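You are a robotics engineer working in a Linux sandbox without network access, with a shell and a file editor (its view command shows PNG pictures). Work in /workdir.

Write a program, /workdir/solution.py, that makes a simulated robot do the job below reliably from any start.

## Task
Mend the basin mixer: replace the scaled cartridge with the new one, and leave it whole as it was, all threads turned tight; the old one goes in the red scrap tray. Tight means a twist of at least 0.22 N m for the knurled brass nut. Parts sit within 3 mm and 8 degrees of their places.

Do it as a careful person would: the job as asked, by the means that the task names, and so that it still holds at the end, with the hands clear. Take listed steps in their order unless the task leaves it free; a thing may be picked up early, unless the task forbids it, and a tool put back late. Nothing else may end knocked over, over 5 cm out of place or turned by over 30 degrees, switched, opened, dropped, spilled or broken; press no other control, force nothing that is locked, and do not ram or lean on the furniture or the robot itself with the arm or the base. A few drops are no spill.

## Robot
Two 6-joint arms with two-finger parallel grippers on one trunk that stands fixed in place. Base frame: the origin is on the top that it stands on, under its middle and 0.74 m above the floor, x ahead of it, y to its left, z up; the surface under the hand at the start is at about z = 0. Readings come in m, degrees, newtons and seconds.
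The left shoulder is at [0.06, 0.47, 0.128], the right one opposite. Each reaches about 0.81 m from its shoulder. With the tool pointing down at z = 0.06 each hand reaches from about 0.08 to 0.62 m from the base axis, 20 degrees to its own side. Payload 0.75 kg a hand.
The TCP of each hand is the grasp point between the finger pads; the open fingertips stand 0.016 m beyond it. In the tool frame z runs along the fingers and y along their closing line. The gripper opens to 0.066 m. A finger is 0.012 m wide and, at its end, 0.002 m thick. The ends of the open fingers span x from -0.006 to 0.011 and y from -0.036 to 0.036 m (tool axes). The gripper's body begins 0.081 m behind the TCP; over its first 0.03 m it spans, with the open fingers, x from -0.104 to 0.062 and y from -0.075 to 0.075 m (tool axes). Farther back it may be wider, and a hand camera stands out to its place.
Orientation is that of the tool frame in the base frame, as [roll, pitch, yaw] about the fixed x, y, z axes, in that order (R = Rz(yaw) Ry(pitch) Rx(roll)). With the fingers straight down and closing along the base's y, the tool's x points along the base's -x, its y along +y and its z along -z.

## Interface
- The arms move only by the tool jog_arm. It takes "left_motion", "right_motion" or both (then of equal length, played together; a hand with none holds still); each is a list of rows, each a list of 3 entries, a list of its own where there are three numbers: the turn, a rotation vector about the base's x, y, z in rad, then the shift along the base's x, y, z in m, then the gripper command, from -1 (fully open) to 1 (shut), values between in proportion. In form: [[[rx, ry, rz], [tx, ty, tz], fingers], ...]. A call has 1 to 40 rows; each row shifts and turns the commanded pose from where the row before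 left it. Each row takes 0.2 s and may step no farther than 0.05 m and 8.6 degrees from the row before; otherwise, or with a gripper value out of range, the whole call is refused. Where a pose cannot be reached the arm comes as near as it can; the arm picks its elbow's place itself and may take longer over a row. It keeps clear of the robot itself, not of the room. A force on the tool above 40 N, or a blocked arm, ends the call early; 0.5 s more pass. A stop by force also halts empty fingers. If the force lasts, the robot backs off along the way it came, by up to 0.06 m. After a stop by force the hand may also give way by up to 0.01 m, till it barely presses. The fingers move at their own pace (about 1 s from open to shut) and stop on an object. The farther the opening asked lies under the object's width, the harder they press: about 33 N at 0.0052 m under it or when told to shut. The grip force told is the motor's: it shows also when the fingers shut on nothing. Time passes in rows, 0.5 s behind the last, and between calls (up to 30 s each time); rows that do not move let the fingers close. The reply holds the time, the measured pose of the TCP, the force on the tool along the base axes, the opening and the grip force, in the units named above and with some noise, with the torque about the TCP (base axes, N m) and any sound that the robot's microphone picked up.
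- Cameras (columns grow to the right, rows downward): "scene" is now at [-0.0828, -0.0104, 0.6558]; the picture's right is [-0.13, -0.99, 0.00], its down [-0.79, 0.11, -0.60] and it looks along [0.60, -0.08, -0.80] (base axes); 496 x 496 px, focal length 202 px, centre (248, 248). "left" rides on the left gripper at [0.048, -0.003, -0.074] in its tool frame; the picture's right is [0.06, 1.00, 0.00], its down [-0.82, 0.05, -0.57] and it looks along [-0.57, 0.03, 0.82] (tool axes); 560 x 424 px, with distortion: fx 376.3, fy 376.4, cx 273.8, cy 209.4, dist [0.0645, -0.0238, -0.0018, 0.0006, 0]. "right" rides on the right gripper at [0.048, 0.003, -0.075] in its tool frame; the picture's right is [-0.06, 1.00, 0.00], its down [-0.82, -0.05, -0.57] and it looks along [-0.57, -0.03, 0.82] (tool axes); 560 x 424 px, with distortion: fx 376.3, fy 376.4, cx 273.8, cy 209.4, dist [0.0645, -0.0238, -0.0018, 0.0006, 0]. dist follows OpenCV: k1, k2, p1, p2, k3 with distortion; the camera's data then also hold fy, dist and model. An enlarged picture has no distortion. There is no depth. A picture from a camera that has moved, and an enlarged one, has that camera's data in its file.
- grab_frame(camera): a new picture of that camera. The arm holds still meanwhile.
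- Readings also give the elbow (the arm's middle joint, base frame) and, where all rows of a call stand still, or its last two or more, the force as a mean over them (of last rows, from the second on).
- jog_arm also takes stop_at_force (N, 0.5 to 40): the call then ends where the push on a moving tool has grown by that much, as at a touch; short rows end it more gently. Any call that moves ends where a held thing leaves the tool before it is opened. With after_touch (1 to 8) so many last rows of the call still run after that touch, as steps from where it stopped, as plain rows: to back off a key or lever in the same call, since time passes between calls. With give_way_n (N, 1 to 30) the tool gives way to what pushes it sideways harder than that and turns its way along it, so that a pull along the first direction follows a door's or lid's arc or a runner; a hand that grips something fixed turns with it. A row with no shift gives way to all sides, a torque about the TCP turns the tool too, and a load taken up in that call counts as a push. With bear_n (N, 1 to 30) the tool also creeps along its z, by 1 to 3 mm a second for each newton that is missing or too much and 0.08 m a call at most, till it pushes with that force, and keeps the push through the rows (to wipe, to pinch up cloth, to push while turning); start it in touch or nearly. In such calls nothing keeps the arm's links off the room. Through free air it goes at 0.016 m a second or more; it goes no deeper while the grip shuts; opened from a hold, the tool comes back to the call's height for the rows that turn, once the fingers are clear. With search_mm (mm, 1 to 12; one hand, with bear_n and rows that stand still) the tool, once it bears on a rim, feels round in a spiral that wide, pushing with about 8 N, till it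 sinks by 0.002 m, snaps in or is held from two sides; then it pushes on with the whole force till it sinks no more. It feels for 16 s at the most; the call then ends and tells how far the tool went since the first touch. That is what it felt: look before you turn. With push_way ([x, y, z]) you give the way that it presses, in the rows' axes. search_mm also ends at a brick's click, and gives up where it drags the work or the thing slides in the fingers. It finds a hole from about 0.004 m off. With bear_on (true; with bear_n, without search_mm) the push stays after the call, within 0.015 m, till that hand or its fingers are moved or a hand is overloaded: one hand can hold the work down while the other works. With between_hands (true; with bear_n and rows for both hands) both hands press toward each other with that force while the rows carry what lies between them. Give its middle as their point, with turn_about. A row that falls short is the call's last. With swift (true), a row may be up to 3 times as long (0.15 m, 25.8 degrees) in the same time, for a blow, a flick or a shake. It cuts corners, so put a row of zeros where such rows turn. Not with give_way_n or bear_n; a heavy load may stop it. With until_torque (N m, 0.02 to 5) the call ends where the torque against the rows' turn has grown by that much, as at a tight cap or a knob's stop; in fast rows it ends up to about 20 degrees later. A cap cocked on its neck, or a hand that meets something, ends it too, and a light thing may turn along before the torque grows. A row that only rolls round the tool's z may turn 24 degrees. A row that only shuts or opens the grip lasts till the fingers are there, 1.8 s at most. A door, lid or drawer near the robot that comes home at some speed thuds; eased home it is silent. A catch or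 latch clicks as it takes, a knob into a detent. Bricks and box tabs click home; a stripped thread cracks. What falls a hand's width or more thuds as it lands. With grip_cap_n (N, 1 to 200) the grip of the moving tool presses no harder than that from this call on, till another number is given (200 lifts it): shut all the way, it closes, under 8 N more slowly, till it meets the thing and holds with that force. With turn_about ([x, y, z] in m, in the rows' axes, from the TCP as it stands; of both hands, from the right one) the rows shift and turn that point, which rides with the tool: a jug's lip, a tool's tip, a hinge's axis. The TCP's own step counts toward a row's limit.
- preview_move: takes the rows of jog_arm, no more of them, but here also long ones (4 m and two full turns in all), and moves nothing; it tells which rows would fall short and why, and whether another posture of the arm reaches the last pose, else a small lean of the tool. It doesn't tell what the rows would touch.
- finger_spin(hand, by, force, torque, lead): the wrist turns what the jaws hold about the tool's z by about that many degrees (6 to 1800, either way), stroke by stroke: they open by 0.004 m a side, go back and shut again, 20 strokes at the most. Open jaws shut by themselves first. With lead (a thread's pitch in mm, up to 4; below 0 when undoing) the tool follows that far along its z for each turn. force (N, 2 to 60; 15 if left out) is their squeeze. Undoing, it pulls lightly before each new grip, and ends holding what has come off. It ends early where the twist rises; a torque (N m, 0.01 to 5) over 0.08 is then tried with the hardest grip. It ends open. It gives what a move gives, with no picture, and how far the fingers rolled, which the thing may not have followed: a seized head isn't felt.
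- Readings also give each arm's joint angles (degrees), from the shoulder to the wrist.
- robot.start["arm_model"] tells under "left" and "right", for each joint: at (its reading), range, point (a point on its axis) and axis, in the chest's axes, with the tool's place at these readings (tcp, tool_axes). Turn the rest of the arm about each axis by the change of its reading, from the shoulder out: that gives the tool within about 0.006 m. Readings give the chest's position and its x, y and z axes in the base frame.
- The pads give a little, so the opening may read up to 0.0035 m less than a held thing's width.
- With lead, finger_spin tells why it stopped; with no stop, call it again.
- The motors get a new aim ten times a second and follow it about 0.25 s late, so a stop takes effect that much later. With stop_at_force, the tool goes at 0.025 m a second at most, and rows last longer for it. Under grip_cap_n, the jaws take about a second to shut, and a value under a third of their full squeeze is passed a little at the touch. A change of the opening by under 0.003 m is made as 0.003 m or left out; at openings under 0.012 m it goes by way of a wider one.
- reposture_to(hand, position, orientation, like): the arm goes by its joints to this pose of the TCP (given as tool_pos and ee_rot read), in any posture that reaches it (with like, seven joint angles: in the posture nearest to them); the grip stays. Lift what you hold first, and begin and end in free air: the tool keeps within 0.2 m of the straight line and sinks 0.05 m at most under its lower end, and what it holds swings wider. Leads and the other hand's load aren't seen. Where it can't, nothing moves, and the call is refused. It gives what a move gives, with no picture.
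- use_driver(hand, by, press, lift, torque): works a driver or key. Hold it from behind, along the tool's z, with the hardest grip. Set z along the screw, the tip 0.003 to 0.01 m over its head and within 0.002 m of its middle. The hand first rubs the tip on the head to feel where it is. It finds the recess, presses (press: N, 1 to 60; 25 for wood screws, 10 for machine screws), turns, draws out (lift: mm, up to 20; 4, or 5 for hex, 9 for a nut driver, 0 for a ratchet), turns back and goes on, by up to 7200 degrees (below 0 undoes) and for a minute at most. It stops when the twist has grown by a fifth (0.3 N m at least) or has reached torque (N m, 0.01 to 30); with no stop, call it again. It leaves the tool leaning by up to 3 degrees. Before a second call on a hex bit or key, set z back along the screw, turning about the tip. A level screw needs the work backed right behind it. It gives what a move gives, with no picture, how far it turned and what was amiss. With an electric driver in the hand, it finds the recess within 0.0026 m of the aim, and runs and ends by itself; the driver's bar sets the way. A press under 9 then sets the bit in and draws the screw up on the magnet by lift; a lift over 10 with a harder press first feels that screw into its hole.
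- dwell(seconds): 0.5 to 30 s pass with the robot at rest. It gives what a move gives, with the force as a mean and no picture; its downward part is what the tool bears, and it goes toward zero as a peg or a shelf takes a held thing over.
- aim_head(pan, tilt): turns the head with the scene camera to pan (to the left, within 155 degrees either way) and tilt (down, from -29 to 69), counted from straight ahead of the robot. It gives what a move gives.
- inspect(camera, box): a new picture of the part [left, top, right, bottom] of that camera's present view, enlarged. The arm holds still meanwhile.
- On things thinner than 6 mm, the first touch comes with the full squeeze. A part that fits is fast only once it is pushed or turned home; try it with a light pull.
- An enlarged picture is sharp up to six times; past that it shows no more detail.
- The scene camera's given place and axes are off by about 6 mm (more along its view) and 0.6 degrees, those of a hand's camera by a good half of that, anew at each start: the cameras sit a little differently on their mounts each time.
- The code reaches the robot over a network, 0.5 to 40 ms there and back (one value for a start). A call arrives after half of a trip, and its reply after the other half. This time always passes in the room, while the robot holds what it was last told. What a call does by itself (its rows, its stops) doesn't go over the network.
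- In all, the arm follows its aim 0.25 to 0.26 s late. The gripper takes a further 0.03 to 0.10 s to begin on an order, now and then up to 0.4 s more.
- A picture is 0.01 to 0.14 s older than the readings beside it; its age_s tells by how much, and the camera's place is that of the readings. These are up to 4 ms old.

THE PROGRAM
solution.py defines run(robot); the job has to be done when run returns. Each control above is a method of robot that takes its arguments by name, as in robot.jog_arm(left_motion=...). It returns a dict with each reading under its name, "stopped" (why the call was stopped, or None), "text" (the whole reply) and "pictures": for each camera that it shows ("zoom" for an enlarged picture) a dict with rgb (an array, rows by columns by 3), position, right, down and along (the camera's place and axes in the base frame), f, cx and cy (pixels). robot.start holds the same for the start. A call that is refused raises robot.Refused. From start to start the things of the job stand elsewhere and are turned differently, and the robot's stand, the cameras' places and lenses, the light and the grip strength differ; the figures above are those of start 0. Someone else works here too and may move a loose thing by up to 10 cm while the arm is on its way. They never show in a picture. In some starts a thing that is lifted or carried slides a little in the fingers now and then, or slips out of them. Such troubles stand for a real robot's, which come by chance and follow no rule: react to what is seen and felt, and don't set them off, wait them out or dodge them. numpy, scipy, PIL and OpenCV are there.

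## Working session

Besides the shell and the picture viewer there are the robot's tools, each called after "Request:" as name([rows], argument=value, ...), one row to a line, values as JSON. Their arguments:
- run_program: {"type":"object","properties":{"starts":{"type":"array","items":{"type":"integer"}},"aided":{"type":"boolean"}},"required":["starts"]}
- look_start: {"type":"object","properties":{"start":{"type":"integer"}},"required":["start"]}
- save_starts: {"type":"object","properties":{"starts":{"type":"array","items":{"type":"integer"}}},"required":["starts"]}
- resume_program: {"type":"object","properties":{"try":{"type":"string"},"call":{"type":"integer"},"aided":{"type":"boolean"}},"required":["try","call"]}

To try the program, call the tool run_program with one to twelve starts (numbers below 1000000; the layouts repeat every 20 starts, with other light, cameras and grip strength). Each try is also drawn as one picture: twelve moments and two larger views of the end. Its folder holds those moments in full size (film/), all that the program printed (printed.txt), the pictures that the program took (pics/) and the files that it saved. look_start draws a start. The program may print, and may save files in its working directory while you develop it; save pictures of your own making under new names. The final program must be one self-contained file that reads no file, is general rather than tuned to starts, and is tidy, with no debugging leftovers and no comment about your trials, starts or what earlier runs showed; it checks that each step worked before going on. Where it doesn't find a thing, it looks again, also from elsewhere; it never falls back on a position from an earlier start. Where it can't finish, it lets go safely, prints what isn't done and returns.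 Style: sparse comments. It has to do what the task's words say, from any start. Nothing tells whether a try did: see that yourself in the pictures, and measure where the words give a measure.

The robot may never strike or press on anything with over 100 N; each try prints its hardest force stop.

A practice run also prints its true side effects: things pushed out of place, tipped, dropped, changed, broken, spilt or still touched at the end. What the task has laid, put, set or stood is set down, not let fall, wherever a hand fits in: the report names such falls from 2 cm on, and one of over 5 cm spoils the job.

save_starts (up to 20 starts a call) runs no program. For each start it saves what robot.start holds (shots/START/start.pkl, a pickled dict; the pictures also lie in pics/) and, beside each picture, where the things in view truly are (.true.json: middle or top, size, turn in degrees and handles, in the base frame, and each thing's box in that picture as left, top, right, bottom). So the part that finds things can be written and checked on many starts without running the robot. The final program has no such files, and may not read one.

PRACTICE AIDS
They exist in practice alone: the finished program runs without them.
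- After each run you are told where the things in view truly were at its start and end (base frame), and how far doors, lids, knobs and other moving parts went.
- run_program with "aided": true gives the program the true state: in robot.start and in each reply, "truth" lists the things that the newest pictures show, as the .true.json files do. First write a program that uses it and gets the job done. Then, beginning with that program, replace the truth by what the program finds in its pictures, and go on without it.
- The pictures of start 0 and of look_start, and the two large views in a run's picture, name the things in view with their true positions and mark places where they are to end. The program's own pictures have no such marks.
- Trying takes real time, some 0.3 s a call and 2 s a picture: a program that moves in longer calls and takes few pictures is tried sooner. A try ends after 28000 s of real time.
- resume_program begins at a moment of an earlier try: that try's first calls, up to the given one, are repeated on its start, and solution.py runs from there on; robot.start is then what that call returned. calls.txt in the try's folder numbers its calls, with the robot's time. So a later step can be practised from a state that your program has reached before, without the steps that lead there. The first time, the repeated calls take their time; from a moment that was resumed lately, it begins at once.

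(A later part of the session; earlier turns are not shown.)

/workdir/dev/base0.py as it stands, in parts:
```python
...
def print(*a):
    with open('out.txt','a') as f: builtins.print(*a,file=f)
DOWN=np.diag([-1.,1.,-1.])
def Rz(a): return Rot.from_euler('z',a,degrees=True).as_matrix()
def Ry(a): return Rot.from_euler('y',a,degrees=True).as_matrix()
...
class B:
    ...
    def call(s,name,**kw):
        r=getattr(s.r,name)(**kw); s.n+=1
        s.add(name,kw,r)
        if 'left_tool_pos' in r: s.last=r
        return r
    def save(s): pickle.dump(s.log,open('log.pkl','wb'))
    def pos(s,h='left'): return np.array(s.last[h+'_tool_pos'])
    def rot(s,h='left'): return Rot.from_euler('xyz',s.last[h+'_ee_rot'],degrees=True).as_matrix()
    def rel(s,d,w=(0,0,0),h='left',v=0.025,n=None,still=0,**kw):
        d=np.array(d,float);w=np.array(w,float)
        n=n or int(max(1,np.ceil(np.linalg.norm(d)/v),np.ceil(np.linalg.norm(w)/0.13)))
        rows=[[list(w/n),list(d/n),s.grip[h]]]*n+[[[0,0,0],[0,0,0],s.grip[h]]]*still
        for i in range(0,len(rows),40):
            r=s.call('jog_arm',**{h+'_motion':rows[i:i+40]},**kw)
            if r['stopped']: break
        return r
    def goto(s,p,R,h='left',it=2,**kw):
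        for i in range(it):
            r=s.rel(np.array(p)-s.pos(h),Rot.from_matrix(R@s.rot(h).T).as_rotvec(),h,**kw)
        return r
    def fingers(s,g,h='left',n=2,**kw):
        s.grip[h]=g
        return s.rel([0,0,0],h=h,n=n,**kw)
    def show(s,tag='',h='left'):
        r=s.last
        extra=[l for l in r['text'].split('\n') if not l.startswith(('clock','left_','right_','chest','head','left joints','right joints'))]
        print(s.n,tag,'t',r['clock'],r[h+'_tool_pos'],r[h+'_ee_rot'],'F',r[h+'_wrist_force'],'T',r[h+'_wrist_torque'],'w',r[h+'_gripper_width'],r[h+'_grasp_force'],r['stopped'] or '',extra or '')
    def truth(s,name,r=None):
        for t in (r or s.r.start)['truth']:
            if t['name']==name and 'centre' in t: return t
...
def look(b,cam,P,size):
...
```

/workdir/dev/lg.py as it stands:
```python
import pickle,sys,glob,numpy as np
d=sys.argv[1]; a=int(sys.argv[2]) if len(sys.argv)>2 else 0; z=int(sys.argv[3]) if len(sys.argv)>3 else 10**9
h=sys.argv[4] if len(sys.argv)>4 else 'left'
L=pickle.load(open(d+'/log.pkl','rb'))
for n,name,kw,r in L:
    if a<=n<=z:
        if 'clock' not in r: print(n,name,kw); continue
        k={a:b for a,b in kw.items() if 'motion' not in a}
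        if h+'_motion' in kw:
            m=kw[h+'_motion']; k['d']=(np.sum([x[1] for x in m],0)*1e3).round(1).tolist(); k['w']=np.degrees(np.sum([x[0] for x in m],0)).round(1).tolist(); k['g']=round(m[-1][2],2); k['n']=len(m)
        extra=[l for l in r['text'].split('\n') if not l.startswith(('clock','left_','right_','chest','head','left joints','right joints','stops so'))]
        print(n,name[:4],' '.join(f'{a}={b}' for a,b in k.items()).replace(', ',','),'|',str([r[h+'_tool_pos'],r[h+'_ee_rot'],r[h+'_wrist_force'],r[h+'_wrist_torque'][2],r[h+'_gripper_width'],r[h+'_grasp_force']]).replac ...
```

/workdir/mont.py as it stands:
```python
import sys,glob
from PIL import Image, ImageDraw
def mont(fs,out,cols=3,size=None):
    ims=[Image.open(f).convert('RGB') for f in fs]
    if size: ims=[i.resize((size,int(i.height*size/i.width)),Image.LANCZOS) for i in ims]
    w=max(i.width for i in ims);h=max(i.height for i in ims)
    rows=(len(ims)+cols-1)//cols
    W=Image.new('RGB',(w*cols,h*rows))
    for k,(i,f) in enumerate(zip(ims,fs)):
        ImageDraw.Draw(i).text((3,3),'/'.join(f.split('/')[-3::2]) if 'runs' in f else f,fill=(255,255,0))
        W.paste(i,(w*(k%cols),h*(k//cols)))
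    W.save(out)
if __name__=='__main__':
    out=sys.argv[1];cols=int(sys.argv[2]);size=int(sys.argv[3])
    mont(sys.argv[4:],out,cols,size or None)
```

View /workdir/pics/m1.png

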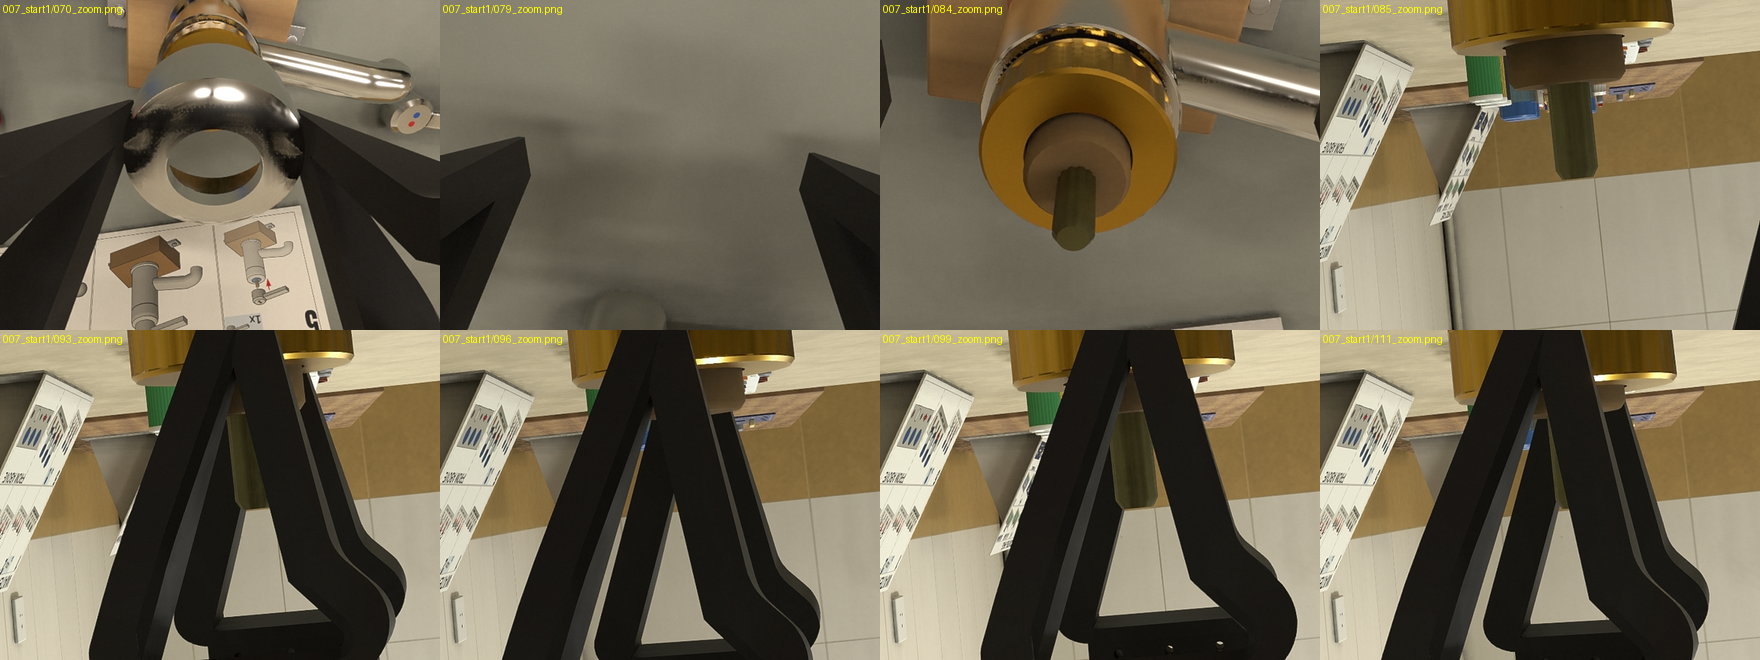

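```bash
cd /workdir; python3 dev/lg.py runs/007_start1 2 7 | cut -c1-400; python3 mont.py pics/m1.png 3 0 runs/007_start1/film/{00,01,11}*; ls runs/007_start1/film
```

```text
2 jog_ d=[0.0,0.0,50.0] w=[0.0,0.0,0.0] g=1 n=10 | [[0.2551,0.0992,0.2002],[178.6,-0.7,179.8],[-0.2,0.0,-2.8],0.04,0.0519,33.3]  
3 inspect {'camera': 'left', 'box': [0, 0, 559, 423]}
4 jog_ d=[-55.1,200.8,-0.2] w=[-1.4,-0.7,0.2] g=1 n=9 | [[0.2023,0.2991,0.2147],[-178.5,0.9,-179.7],[2.1,-2.6,1.3],-0.02,0.0519,33.4]  
5 jog_ d=[-2.3,0.9,-184.7] w=[1.5,0.9,-0.3] g=1 n=8 | [[0.1981,0.3014,0.0455],[-179.8,0.0,-180.0],[0.6,-1.6,1.1],-0.04,0.0027,0.1] stopped in row 8 (left hand): the held thing left the tool; the commanded pose is now the measured one ['heard: thud', 'stopped in row 8 (left hand): the held thing left the tool; the commanded pose is now the measured one']
6 jog_ d=[1.9,-1.4,-15.5] w=[0.2,0.0,-0.0] g=1 n=1 | [[0.2004,0.2988,0.0323],[-179.5,0.3,180.0],[0.6,0.3,2.1],0.01,0.0,26.4]  
7 jog_ stop_at_force=4 d=[0.0,0.0,-20.0] w=[0.0,0.0,0.0] g=1 n=20 | [[0.2019,0.2977,0.0165],[-179.6,0.2,180.0],[2.3,-2.3,3.6],0.01,0.0,26.2] stopped in row 19 (left hand): the force on the tool changed by as much as was asked; the commanded pose now lies on the row's line, as far along as the tool got ["stopped in row 19 (left hand): the force on the tool changed by as much as was asked; the comma
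00_0s.png
01_12s.png
02_23s.png
03_33s.png
04_45s.png
05_55s.png
06_62s.png
07_74s.png
08_114s.png
09_163s.png
10_211s.png
11_232s.png
```

View /workdir/pics/m1.png

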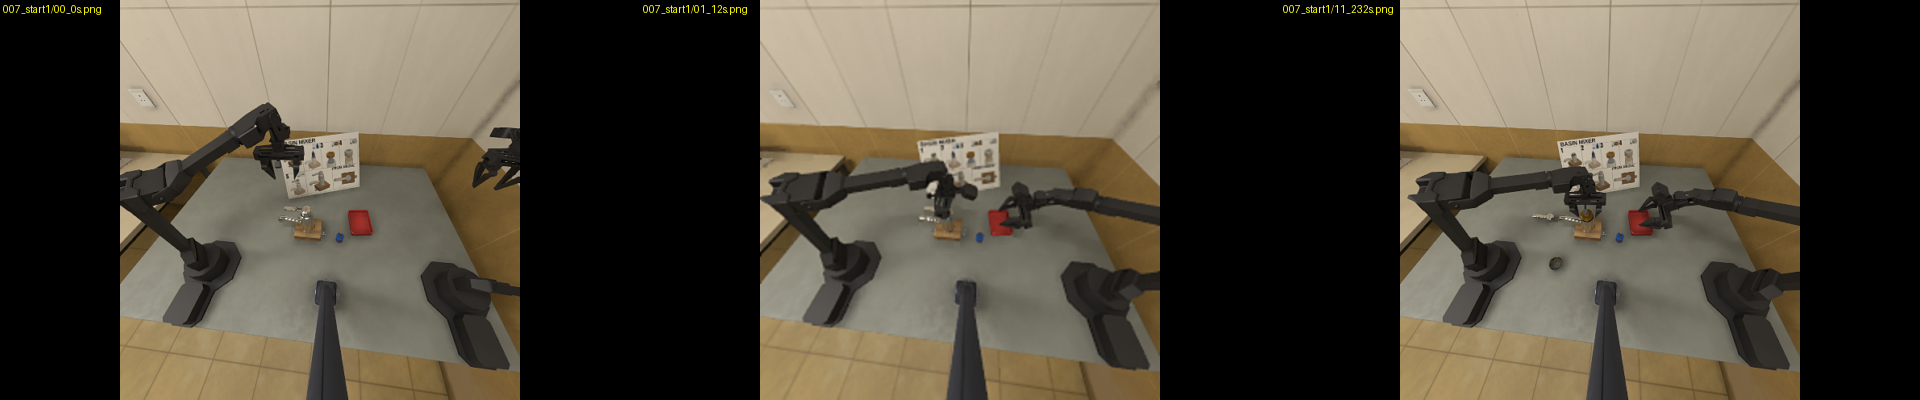

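```bash
cd /workdir; sed -n '74,80p' runs/007_start1/calls.txt; cat >> dev/base0.py <<'EOF'
def tr(b,r,*names):
    for t in r['truth']:
        if any(n in t['name'] for n in names): print('   ',t['name'],t.get('centre'),t['yaw'],t.get('tilt'),t.get('foot_top_z'))
EOF
sed -i "s/'left joints','right joints'))\]/'left joints','right joints','stops so','stopped in'))]/" dev/base0.py
cat > dev/e5.py <<'EOF'
def run(robot):
    b=B(robot); b.grip['left']=1; r=b.call('grab_frame',camera='scene'); b.scene=r['pictures']['scene']; tr(b,r,'nut','cover')
    m=np.array([.255,.1,0])
    b.fingers(-1); b.rel([0,0,0],[0,0,-np.radians(180)]); b.goto(m+[0,0,.145],Rz(-179)@DOWN); b.show('back')
    for k in range(5):
        b.fingers(1); b.show('shut')
        for i in range(3):
            b.rel([0,0,.0004],[0,0,np.radians(80)],n=5); b.show('turn')
        b.rel([0,0,.008],n=2); b.show('pull')
        r=b.call('grab_frame',camera='scene'); tr(b,r,'nut')
        if b.pos()[2]>0.156: break
        b.rel([0,0,-.008],n=2)
        b.fingers(-1); b.rel([0,0,0],[0,0,-np.radians(240)],n=11); b.show('back')
    b.save()
EOF
cat dev/base0.py dev/e5.py > solution.py
```

```text
74 78.8 s jog_arm
75 79.5 s jog_arm
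76 80.2 s jog_arm
77 81.5 s jog_arm
78 81.5 s inspect
79 113.9 s finger_spin
80 113.9 s inspect
```

Request:
resume_program(try="007_start1", call=77, aided=true)

```text
start 1: the program ran to its end; ended at 145 s after 50 calls; force stops 0; side effects: none; picture: runs/008_start1/film.png
truly, at the start (base frame, m): new cartridge middle [0.224, -0.046, 0.035], turned -108.0 degrees; chrome cover middle [0.255, 0.1, 0.138], turned -90.0 degrees; mixer lever middle [0.255, 0.135, 0.167], turned -90.0 degrees; red scrap tray top [0.317, -0.141, 0.004], turned 6.0 degrees; mixer leaflet middle [0.595, 0.071, 0.133], turned -72.0 degrees; red scrap tray middle [0.317, -0.141, 0.014], turned 6.0 degrees
truly, at the end (base frame, m): new cartridge middle [0.224, -0.046, 0.035], turned -108.0 degrees; chrome cover middle [0.2, 0.3, 0.014], turned -94.0 degrees; knurled brass nut middle [0.255, 0.1, 0.139], turned 17.0 degrees; mixer lever middle [0.301, 0.335, 0.014], turned -90.0 degrees; scaled cartridge middle [0.255, 0.1, 0.137], turned -90.0 degrees; red scrap tray top [0.317, -0.141, 0.004], turned 6.0 degrees; red scrap tray middle [0.317, -0.141, 0.014], turned 6.0 degrees; mixer leaflet middle [0.595, 0.071, 0.133], turned -72.0 degrees
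```

```bash
cd /workdir; cat runs/008_start1/out.txt | cut -c1-330
```

```text
    chrome cover [0.2, 0.3, 0.014] -94.0 0 [0.0, 0.028]
    knurled brass nut [0.255, 0.1, 0.134] -90.0 0 [0.126, 0.143]
5 back t 86.9 [0.2545, 0.0999, 0.1437] [-179.9, 0.1, 1.1] F [-0.8, 2.2, -0.5] T [0.09, 0.0, -0.02] w 0.0659 0.1  
6 shut t 88.2 [0.2546, 0.0996, 0.1438] [-180.0, 0.1, 1.1] F [-1.5, 2.0, -0.8] T [0.21, -0.06, 0.06] w 0.0462 33.0  
7 turn t 89.7 [0.2547, 0.0993, 0.1445] [179.6, -1.3, 80.7] F [-1.9, 3.5, 0.3] T [-0.1, 0.4, -0.03] w 0.0461 32.7  
8 turn t 91.2 [0.2551, 0.099, 0.1445] [178.2, -1.5, 160.6] F [-1.2, 3.1, -3.1] T [-0.62, -0.08, -0.03] w 0.0462 33.3  
9 turn t 92.8 [0.2553, 0.099, 0.1444] [177.0, 0.6, -119.4] F [-1.3, 2.2, 1.7] T [-0.15, -0.41, -0.05] w 0.0463 33.5  
10 pull t 93.7 [0.2553, 0.099, 0.1445] [177.0, 0.6, -119.2] F [-1.9, 0.4, -12.4] T [-0.41, -0.65, -0.04] w 0.0463 32.9  
    knurled brass nut [0.255, 0.1, 0.135] 148.0 0 [0.127, 0.144]
14 back t 98.4 [0.2568, 0.0972, 0.1426] [-179.8, -0.1, 1.7] F [2.4, -4.8, 1.2] T [0.16, 0.02, -0.06] w 0.0659 0.0  
15 shut t 100.0 [0.257, 0.0996, 0.1423] [-179.4, 0.1, 1.4] F [1.3, -2.3, -0.1] T [0.34, 0.05, -0.03] w 0.0463 33.4  
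16 turn t 101.5 [0.2549, 0.1013, 0.143] [-180.0, -2.0, 80.9] F [-3.1, 3.7, -1.8] T [-0.16, 0.19, -0.03] w 0.0461 32.3  
17 turn t 103.0 [0.2531, 0.0996, 0.1442] [177.7, -1.9, 160.4] F [-3.6, 5.7, -1.6] T [-0.57, 0.05, -0.04] w 0.0463 32.6  
18 turn t 104.5 [0.2543, 0.0974, 0.1449] [177.0, 0.2, -119.7] F [1.4, -3.0, -0.7] T [-0.02, -0.08, -0.07] w 0.0463 33.5  
19 pull t 105.4 [0.2544, 0.0975, 0.1452] [176.9, 0.2, -119.5] F [0.9, -4.0, -18.3] T [-0.3, -0.27, -0.04] w 0.0463 33.0  
    knurled brass nut [0.255, 0.1, 0.136] 29.0 0 [0.128, 0.145]
23 back t 110.2 [0.2565, 0.097, 0.1441] [-179.9, -0.1, 1.4] F [2.4, -2.6, -1.1] T [-0.03, -0.04, -0.02] w 0.0659 0.0  
24 shut t 111.5 [0.2569, 0.0996, 0.144] [-179.4, 0.2, 1.4] F [0.4, 0.3, -0.7] T [-0.07, -0.07, -0.05] w 0.0463 32.8  
25 turn t 113.0 [0.2547, 0.1014, 0.1447] [-180.0, -1.9, 80.8] F [-2.4, 4.4, -2.3] T [-0.18, 0.18, -0.04] w 0.0463 32.6  
26 turn t 114.7 [0.2523, 0.0995, 0.1459] [177.7, -2.2, 160.4] F [-3.6, 5.7, 0.4] T [-0.54, 0.28, -0.06] w 0.0463 32.9  
27 turn t 116.3 [0.2543, 0.0965, 0.1459] [177.2, 0.3, -119.4] F [0.6, -4.0, -3.6] T [-0.01, -0.04, -0.08] w 0.0463 33.0  
28 pull t 117.2 [0.2543, 0.0965, 0.146] [177.1, 0.4, -119.4] F [0.0, -2.6, -20.8] T [-0.45, -0.4, -0.04] w 0.0463 32.2  
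    knurled brass nut [0.255, 0.1, 0.137] -97.0 0 [0.129, 0.146]
32 back t 122.2 [0.2563, 0.0972, 0.1452] [-179.8, 0.0, 1.4] F [0.6, -2.6, -0.5] T [-0.07, 0.03, 0.0] w 0.0659 0.1  
33 shut t 123.5 [0.2567, 0.0996, 0.145] [-179.3, 0.2, 1.4] F [1.8, -1.4, -0.1] T [0.12, -0.06, 0.01] w 0.0461 33.6  
34 turn t 125.0 [0.255, 0.1008, 0.1458] [179.9, -2.2, 80.6] F [-3.0, 5.5, -2.1] T [-0.21, 0.15, -0.01] w 0.0461 32.4  
35 turn t 126.5 [0.2538, 0.0992, 0.1471] [177.6, -2.3, 160.4] F [-3.9, 6.1, -9.1] T [-0.96, 0.08, -0.01] w 0.0463 33.2  
36 turn t 128.0 [0.2546, 0.0976, 0.1473] [176.9, 0.4, -119.8] F [-0.1, -0.7, -4.2] T [-0.14, -0.35, -0.05] w 0.0463 33.6  
37 pull t 128.9 [0.2546, 0.0976, 0.1474] [176.8, 0.5, -119.6] F [0.5, -1.2, -21.7] T [-0.53, -0.67, -0.03] w 0.0463 33.1  
    knurled brass nut [0.255, 0.1, 0.138] 143.0 0 [0.13, 0.147]
41 back t 133.6 [0.2565, 0.0967, 0.147] [-179.7, -0.1, 1.5] F [2.9, -5.4, 0.9] T [0.15, 0.03, 0.02] w 0.0659 0.1  
42 shut t 134.9 [0.2575, 0.0999, 0.1468] [-179.3, 0.2, 1.4] F [1.5, -2.0, 0.3] T [0.14, 0.19, -0.01] w 0.0463 32.7  
43 turn t 136.4 [0.2546, 0.1019, 0.1471] [-180.0, -2.3, 80.8] F [-2.5, 5.1, -9.7] T [-0.09, 0.18, -0.03] w 0.0463 32.6  
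44 turn t 137.9 [0.2526, 0.0991, 0.1507] [177.4, -1.7, 160.5] F [-1.8, 4.4, -2.7] T [-0.08, -0.08, -0.01] w 0.0463 33.0  
45 turn t 139.4 [0.2541, 0.0966, 0.1522] [177.4, 0.1, -119.7] F [-0.1, -0.6, -0.1] T [0.11, 0.04, -0.02] w 0.0463 32.8  
46 pull t 140.3 [0.2541, 0.0974, 0.1546] [177.1, 0.1, -119.2] F [-0.9, 0.9, -2.7] T [-0.06, -0.03, 0.01] w 0.0463 32.8  
    knurled brass nut [0.255, 0.101, 0.146] 17.0 3 [0.136, 0.156]
50 back t 145.2 [0.2565, 0.0971, 0.1489] [-180.0, -0.2, 1.2] F [0.9, -4.2, 0.8] T [0.04, -0.03, 0.0] w 0.0659 0.0  
```

```bash
cd /workdir; ls runs/008_start1/film; python3 - <<'EOF'
from PIL import Image
import glob
fs=['runs/007_start1/film/06_62s.png','runs/007_start1/film/07_74s.png','runs/007_start1/film/08_114s.png']
W=Image.new('RGB',(1600,400))
for i,f in enumerate(fs): W.paste(Image.open(f).crop((210,170,350,310)).resize((400,400),Image.LANCZOS),(400*i,0))
f=sorted(glob.glob('runs/008_start1/pics/*scene.png'))[-1]
W.paste(Image.open(f).crop((112,211,285,384)).resize((400,400),Image.LANCZOS),(1200,0))
W.save('pics/m1.png')
EOF
```

```text
00_54s.png
01_66s.png
02_71s.png
03_79s.png
04_91s.png
05_94s.png
06_105s.png
07_105s.png
08_117s.png
09_129s.png
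10_136s.png
11_145s.png
```

View /workdir/pics/m1.png

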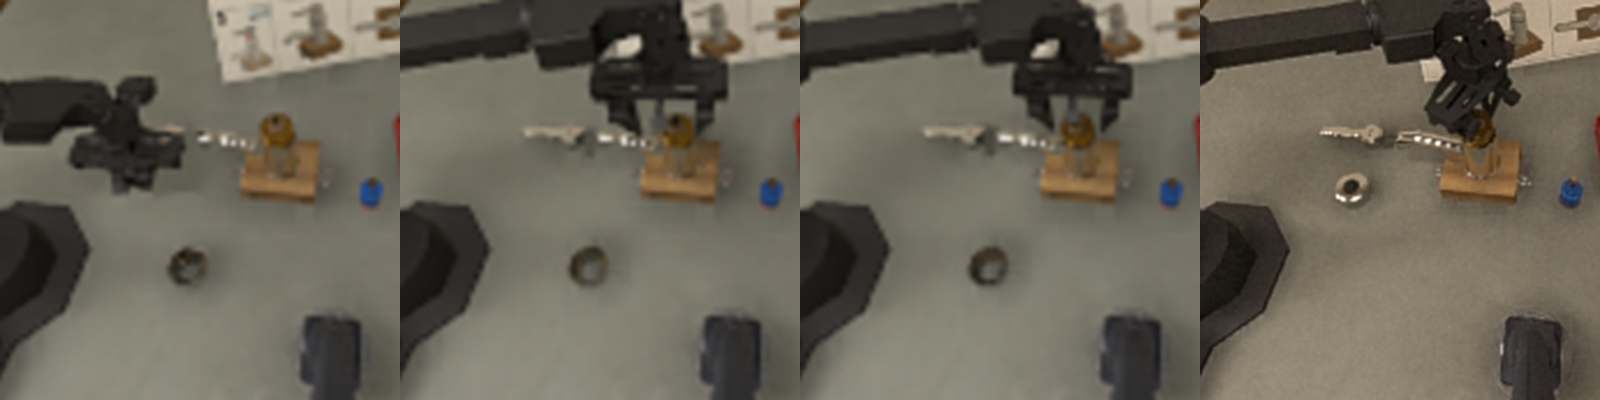

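```bash
cd /workdir
cat > dev/e6.py <<'EOF'
def run(robot):
    b=B(robot); b.grip['left']=1; r=b.call('grab_frame',camera='scene'); b.scene=r['pictures']['scene']; tr(b,r,'nut','cover')
    m=np.array([.255,.1,0])
    b.rel([0,0,.05],v=.005); b.show('up')
    b.goto([.36,.2,.2],DOWN,it=1); look(b,'left',b.pos(),.08); b.goto([.36,.2,.03],DOWN)
    b.rel([0,0,-.025],n=20,stop_at_force=4); b.show('touch'); b.rel([0,0,.002]); b.show('unload')
    b.fingers(-1); b.show('open'); b.rel([0,0,.05]); r=look(b,'left',[.36,.2,.02],.08)
    b.goto([.36,.2,.22],DOWN,it=1)
    b.goto(m+[-0.04,0,.19],DOWN)
    r=look(b,'left',m+[0,0,.14],.08)
    look(b,'right',m+[0,0,.135],.08)
    b.goto(m+[0,0,.2],DOWN); b.goto(m+[0,0,.159],DOWN,it=3,v=.006); b.show('at neck')
    b.fingers(1); b.show('shut')
    for i in range(6):
        b.rel([0,0,.004],n=2); b.show('pull')
    b.rel([0,0,.03],v=.005); b.show('up')
    look(b,'right',m+[0,0,.145],.1); look(b,'left',b.pos(),.1)
    r=b.call('grab_frame',camera='scene'); tr(b,r,'scaled','nut')
    b.rel([0,0.06,0]); look(b,'left',m+[0,0,.13],.07)
    b.rel([0,0,0.05]); look(b,'scene',m+[0,0,.13],.12)
    b.save()
EOF
cat dev/base0.py dev/e6.py > solution.py
```

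```text
(no output)
```

Request:
resume_program(try="008_start1", call=123, aided=true)

```text
start 1: the program ran to its end; ended at 173 s after 36 calls; force stops 0; side effects: tp old is still touched; picture: runs/009_start1/film.png
truly, at the start (base frame, m): new cartridge middle [0.224, -0.046, 0.035], turned -108.0 degrees; chrome cover middle [0.255, 0.1, 0.138], turned -90.0 degrees; mixer lever middle [0.255, 0.135, 0.167], turned -90.0 degrees; red scrap tray top [0.317, -0.141, 0.004], turned 6.0 degrees; mixer leaflet middle [0.595, 0.071, 0.133], turned -72.0 degrees; red scrap tray middle [0.317, -0.141, 0.014], turned 6.0 degrees
truly, at the end (base frame, m): new cartridge middle [0.224, -0.046, 0.035], turned -108.0 degrees; chrome cover middle [0.2, 0.3, 0.014], turned -94.0 degrees; knurled brass nut middle [0.332, 0.201, 0.009], turned -47.0 degrees; mixer lever middle [0.301, 0.335, 0.014], turned -90.0 degrees; scaled cartridge middle [0.253, 0.16, 0.233], turned -92.0 degrees; red scrap tray top [0.317, -0.141, 0.004], turned 6.0 degrees; red scrap tray middle [0.317, -0.141, 0.014], turned 6.0 degrees; mixer leaflet middle [0.595, 0.071, 0.133], turned -72.0 degrees
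```

```bash
cd /workdir; cat runs/009_start1/out.txt | cut -c1-230; python3 mont.py pics/m1.png 4 480 runs/009_start1/pics/*zoom.png
```

```text
    chrome cover [0.2, 0.3, 0.014] -94.0 0 [0.0, 0.028]
    knurled brass nut [0.255, 0.101, 0.146] 17.0 3 [0.136, 0.156]
2 up t 142.8 [0.2558, 0.0961, 0.2024] [176.6, 0.4, -119.2] F [0.0, -0.3, -2.0] T [-0.09, -0.05, -0.01] w 0.0463 33.6  
7 touch t 149.0 [0.3571, 0.2017, 0.0337] [-179.9, 0.2, 179.8] F [-2.7, 3.2, -0.8] T [-0.06, -0.12, -0.01] w 0.0 25.7 stopped in row 3 (left hand): the force on the tool changed by as much as was asked; the commanded pose now lies 
8 unload t 149.7 [0.3576, 0.2016, 0.0348] [-179.9, 0.1, 179.8] F [-1.4, 1.7, -0.7] T [-0.09, -0.08, 0.02] w 0.0 25.3  
9 open t 151.4 [0.358, 0.2014, 0.0363] [180.0, -0.1, 180.0] F [-3.3, 2.2, 0.5] T [-0.08, -0.12, 0.01] w 0.0659 0.1  
21 at neck t 162.0 [0.2558, 0.1006, 0.1562] [179.6, -0.1, 180.0] F [-0.8, 3.0, -1.1] T [-0.14, -0.05, 0.01] w 0.0659 0.1  
22 shut t 163.5 [0.2558, 0.1001, 0.1563] [179.5, 0.1, -179.9] F [-1.2, 2.6, -0.2] T [-0.19, -0.16, -0.01] w 0.0235 33.0  
23 pull t 164.6 [0.2558, 0.1001, 0.1564] [179.3, -0.1, -179.9] F [-0.8, -1.3, -3.9] T [-0.13, -0.02, 0.03] w 0.0235 32.5  
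24 pull t 165.5 [0.2558, 0.1003, 0.1566] [179.2, -0.1, -180.0] F [1.0, -2.0, -11.0] T [-0.34, -0.17, 0.04] w 0.0235 33.2  
25 pull t 166.4 [0.2555, 0.1001, 0.1574] [179.1, -0.1, -180.0] F [0.7, -3.5, -15.3] T [-0.41, -0.24, 0.03] w 0.0237 33.2  
26 pull t 167.3 [0.2557, 0.1002, 0.1592] [179.0, -0.2, -180.0] F [2.6, -5.1, -16.7] T [-0.43, -0.25, 0.06] w 0.0237 33.2  
27 pull t 168.2 [0.2555, 0.1003, 0.1625] [178.8, -0.3, 180.0] F [2.6, -4.8, -16.6] T [-0.44, -0.23, 0.07] w 0.0237 33.1  
28 pull t 169.1 [0.2556, 0.1003, 0.1674] [178.7, -0.4, 179.9] F [0.2, -1.6, -15.1] T [-0.38, -0.21, 0.04] w 0.0237 33.2  
29 up t 170.8 [0.2546, 0.1002, 0.197] [178.1, -0.7, 179.7] F [0.2, -0.7, -3.2] T [-0.11, -0.04, 0.03] w 0.0237 32.8  
    knurled brass nut [0.332, 0.201, 0.009] -47.0 0 [0.0, 0.017]
    scaled cartridge [0.254, 0.101, 0.178] -91.0 1 [0.142, 0.213]
```

View /workdir/pics/m1.png

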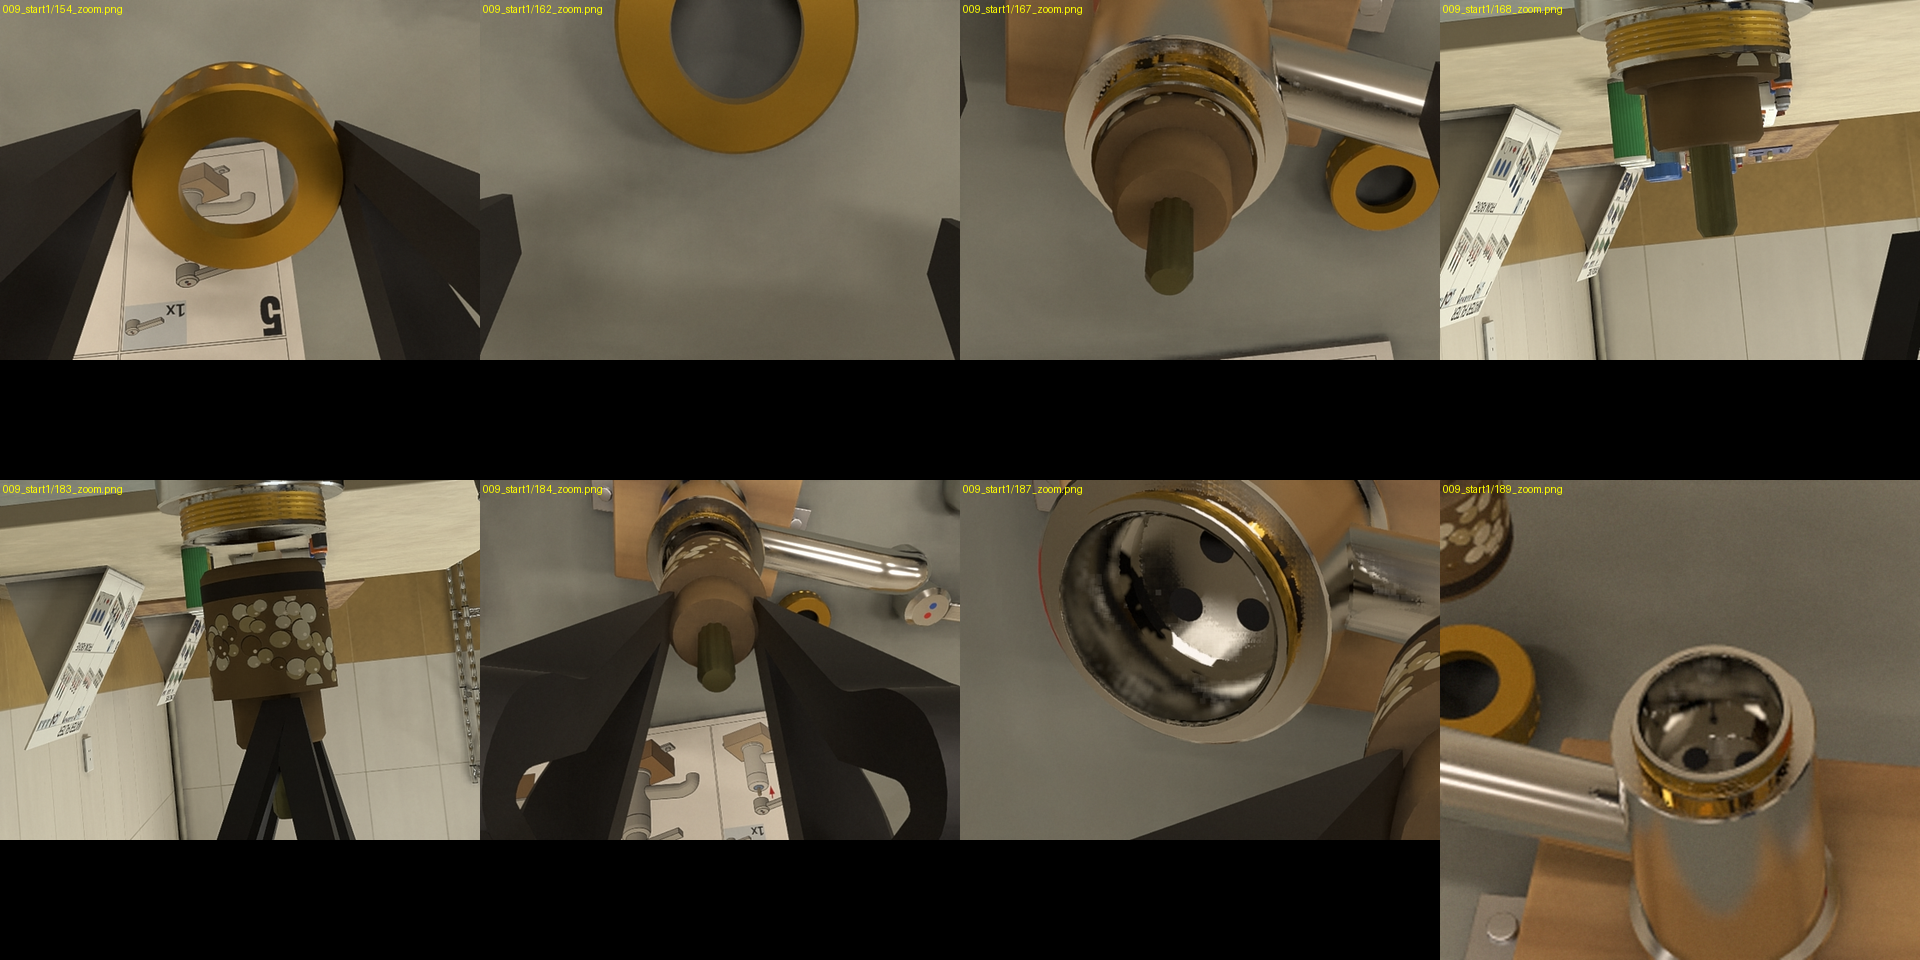

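```bash
cd /workdir; python3 dev/lg.py runs/009_start1 2 6 | cut -c1-300; sed -n '124,131p' runs/009_start1/calls.txt; sed -n '58,64p' runs/007_start1/calls.txt;  sed -n '58,64p' runs/008_start1/calls.txt; cat runs/009_start1/printed.txt
```

```text
2 jog_ d=[0.0,0.0,50.0] w=[0.0,0.0,0.0] g=1 n=10 | [[0.2558,0.0961,0.2024],[176.6,0.4,-119.2],[0.0,-0.3,-2.0],-0.01,0.0463,33.6]  
3 jog_ d=[104.2,103.9,-2.4] w=[-3.3,-1.4,-60.8] g=1 n=9 | [[0.362,0.1997,0.2042],[-179.3,-2.5,-179.1],[2.9,-2.7,0.1],0.02,0.0463,32.9]  
4 inspect {'camera': 'left', 'box': [50, 26, 498, 365]}
5 jog_ d=[-2.0,0.3,-174.2] w=[0.7,-2.5,-0.9] g=1 n=7 | [[0.3572,0.2014,0.0401],[-179.0,1.2,179.5],[0.3,-0.8,0.5],0.0,0.0097,0.0] stopped in row 7 (left hand): the held thing left the tool; the commanded pose is now the measured one ['stopped in row 7 (left hand): the held thing left the tool; the co
6 jog_ d=[2.8,-1.4,-10.1] w=[1.0,1.2,0.5] g=1 n=1 | [[0.3578,0.2012,0.0334],[-179.6,0.5,179.7],[-5.0,5.6,7.5],-0.03,0.0,26.4]  
124 140.3 s grab_frame
125 142.8 s jog_arm
126 145.1 s jog_arm
127 145.1 s inspect
128 147.1 s jog_arm
129 147.8 s jog_arm
130 149.0 s jog_arm
131 149.7 s jog_arm
58 57.9 s jog_arm
59 57.9 s inspect
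60 60.2 s jog_arm
61 62.3 s jog_arm
62 63.0 s jog_arm
63 67.3 s jog_arm
64 69.0 s jog_arm
58 57.9 s jog_arm
59 57.9 s inspect
60 60.2 s jog_arm
61 62.3 s jog_arm
62 63.0 s jog_arm
63 64.7 s jog_arm
64 65.8 s jog_arm
```

```bash
cd /workdir
cat > dev/e7.py <<'EOF'
J=[0,1,3,4,5,6]
def fk(M,q):
    R=np.eye(3);t=np.zeros(3);ax=[];pts=[]
    for j,qj in zip(J,q):
        a=np.array(M['axis'][j]);a/=np.linalg.norm(a);p=np.array(M['point'][j])+[0,0,.128]
        ax.append(R@a);pts.append(R@p+t)
        r=Rot.from_rotvec(a*np.radians(qj-M['at'][j])).as_matrix()
        t=t+R@(p-r@p);R=R@r
    return R,t,np.array(ax),np.array(pts)
def run(robot):
    b=B(robot); M=robot.start['arm_model']['left']
    b.goto([.3,.1,.23],DOWN)
    out={}
    for j in range(5):
        _,_,ax,pts=fk(M,np.array(b.last['left_joint angles'])[J]); p0=b.pos()
        v=np.cross(ax[j],p0-pts[j]); st=.0004/np.linalg.norm(v); c=0; tr=[]
        for sg in [1]*16+[-1]*26+[1]*16:
            b.rel(v*st*sg,ax[j]*st*sg); c+=sg*.4; d=(b.pos()-p0)*1e3
            u=v/np.linalg.norm(v)
            tr.append((c,d@u,np.linalg.norm(d-u*(d@u)),np.dot(b.last['left_wrist_force'],v)+np.dot(b.last['left_wrist_torque'],ax[j])))
        out[j]=tr
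    pickle.dump(out,open('ramp.pkl','wb'))
EOF
cat dev/base0.py dev/e7.py > solution.py
```

```text
(no output)
```

Request:
run_program(starts=[0,5])

```text
start 0: the program ran to its end; ended at 212 s after 292 calls; force stops 0; side effects: none; picture: runs/010_start0/film.png
truly, at the start (base frame, m): new cartridge middle [0.222, 0.197, 0.035], turned 33.0 degrees; chrome cover middle [0.305, 0.1, 0.138], turned -90.0 degrees; mixer lever middle [0.305, 0.135, 0.167], turned -90.0 degrees; red scrap tray top [0.325, -0.084, 0.004], turned 122.0 degrees; mixer leaflet middle [0.592, 0.207, 0.133], turned -75.0 degrees; red scrap tray middle [0.325, -0.084, 0.014], turned 122.0 degrees
truly, at the end (base frame, m): new cartridge middle [0.222, 0.197, 0.035], turned 33.0 degrees; chrome cover middle [0.305, 0.1, 0.138], turned -90.0 degrees; mixer lever middle [0.305, 0.135, 0.167], turned -90.0 degrees; red scrap tray top [0.325, -0.084, 0.004], turned 122.0 degrees; red scrap tray middle [0.325, -0.084, 0.014], turned 122.0 degrees; mixer leaflet middle [0.592, 0.207, 0.133], turned -75.0 degrees

start 5: the program ran to its end; ended at 211 s after 292 calls; force stops 0; side effects: none; picture: runs/010_start5/film.png
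truly, at the start (base frame, m): new cartridge middle [0.238, -0.097, 0.035], turned -151.0 degrees; chrome cover middle [0.305, 0.1, 0.138], turned -90.0 degrees; mixer lever middle [0.305, 0.135, 0.167], turned -90.0 degrees; red scrap tray top [0.429, -0.085, 0.004], turned -7.0 degrees; red scrap tray middle [0.429, -0.085, 0.014], turned -7.0 degrees; mixer leaflet middle [0.629, 0.199, 0.133], turned -89.0 degrees
truly, at the end (base frame, m): new cartridge middle [0.238, -0.097, 0.035], turned -151.0 degrees; chrome cover middle [0.305, 0.1, 0.138], turned -90.0 degrees; mixer lever middle [0.305, 0.135, 0.167], turned -90.0 degrees; red scrap tray top [0.429, -0.085, 0.004], turned -7.0 degrees; red scrap tray middle [0.429, -0.085, 0.014], turned -7.0 degrees; mixer leaflet middle [0.629, 0.199, 0.133], turned -89.0 degrees
```

```bash
cd /workdir; python3 - <<'EOF'
import pickle,numpy as np,cv2
W=np.full((640,1600,3),255,np.uint8)
for r,s in enumerate((0,5)):
    o=pickle.load(open(f'runs/010_start{s}/ramp.pkl','rb'))
    for j,t in o.items():
        t=np.array(t); c=np.array([160+320*j-20,160+320*r])
        for k in range(-6,8): 
            cv2.line(W,(c[0]-100,c[1]-k*20),(c[0]+140,c[1]-k*20),(220,220,220))
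        P=(c+t[:,:2]*[20,-20]).astype(np.int32); cv2.polylines(W,[P],False,(200,0,0))
        for p in P: cv2.circle(W,tuple(map(int,p)),2,(0,0,0),-1)
        P=(c+np.c_[t[:,0]*20,-t[:,2]*20]).astype(np.int32); cv2.polylines(W,[P],False,(0,0,200))
        print(s,j,'torque range',t[8:16,3].mean().round(2),t[34:42,3].mean().round(2))
cv2.imwrite('pics/m1.png',W)
EOF
```

```text
0 0 torque range -0.1 -0.0
0 1 torque range -0.5 0.53
0 2 torque range -0.38 1.29
0 3 torque range 0.0 0.01
0 4 torque range 0.44 -0.43
5 0 torque range -0.02 0.02
5 1 torque range -0.2 0.34
5 2 torque range -0.5 0.69
5 3 torque range -0.01 0.09
5 4 torque range 0.2 -0.17
```

View /workdir/pics/m1.png

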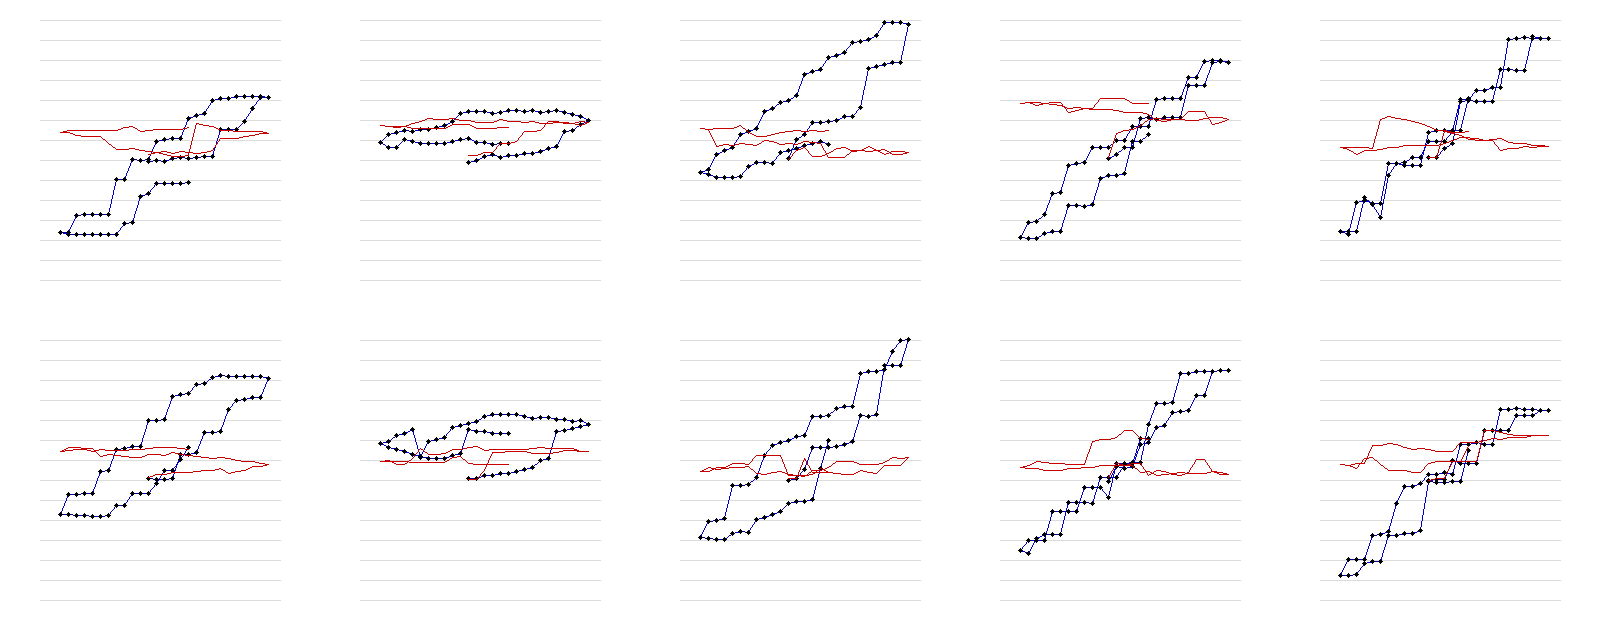

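```bash
cd /workdir
cat > dev/e8.py <<'EOF'
def run(robot):
    b=B(robot); b.scene=robot.start['pictures']['scene']
    c=np.array(b.truth('new cartridge')['centre']); c[2]=0
    for h in('left','right'):
        b.call('inspect',camera=h,box=[60,70,500,400])
    b.call('inspect',camera='left',box=[90,110,190,185]); b.call('inspect',camera='left',box=[360,120,460,195])
    b.goto(c+[0,-0.2,0.25],Rz(90)@Ry(-60)@DOWN,'right',it=1)
    b.goto(c+[0,-0.2,0.08],Rz(90)@Ry(-60)@DOWN,'right')
    R=Rz(-30)@DOWN
    b.goto([.15,.0,.22],R,it=1)
    b.goto(c+[-.03,0.015,.1],R); look(b,'left',c+[0,0,.035],.09); look(b,'right',c+[0,0,.035],.09)
    b.goto(c+[0,0,.1],R); b.goto(c+[0,0,.058],R,it=3,v=.006); b.fingers(1); b.show('shut'); look(b,'left',c+[0,0,.04],.07)
    b.rel([0,0,.13],v=.008); look(b,'right',b.pos()-[0,0,.025],.1)
    b.goto(c+[0,0,.17],Rz(-70)@Ry(-40)@DOWN,v=.008); r=look(b,'right',b.pos()+b.rot()[:,2]*.045,.07)
    b.save()
EOF
cat dev/base0.py dev/e8.py > solution.py
```

```text
(no output)
```

Request:
run_program(starts=[1], aided=true)

```text
start 1: the program ran to its end; ended at 25 s after 24 calls; force stops 0; side effects: tp new is still touched; picture: runs/011_start1/film.png
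truly, at the start (base frame, m): new cartridge middle [0.224, -0.046, 0.035], turned -108.0 degrees; chrome cover middle [0.255, 0.1, 0.138], turned -90.0 degrees; mixer lever middle [0.255, 0.135, 0.167], turned -90.0 degrees; red scrap tray top [0.317, -0.141, 0.004], turned 6.0 degrees; mixer leaflet middle [0.595, 0.071, 0.133], turned -72.0 degrees; red scrap tray middle [0.317, -0.141, 0.014], turned 6.0 degrees
truly, at the end (base frame, m): new cartridge middle [0.23, -0.056, 0.157], turned -147.0 degrees; chrome cover middle [0.255, 0.1, 0.138], turned -90.0 degrees; mixer lever middle [0.255, 0.135, 0.167], turned -90.0 degrees; red scrap tray top [0.317, -0.141, 0.004], turned 6.0 degrees; red scrap tray middle [0.317, -0.141, 0.014], turned 6.0 degrees; mixer leaflet middle [0.595, 0.071, 0.133], turned -72.0 degrees
```

```bash
cd /workdir; python3 mont.py pics/m1.png 3 0 runs/011_start1/pics/*zoom.png
```

```text
(no output)
```

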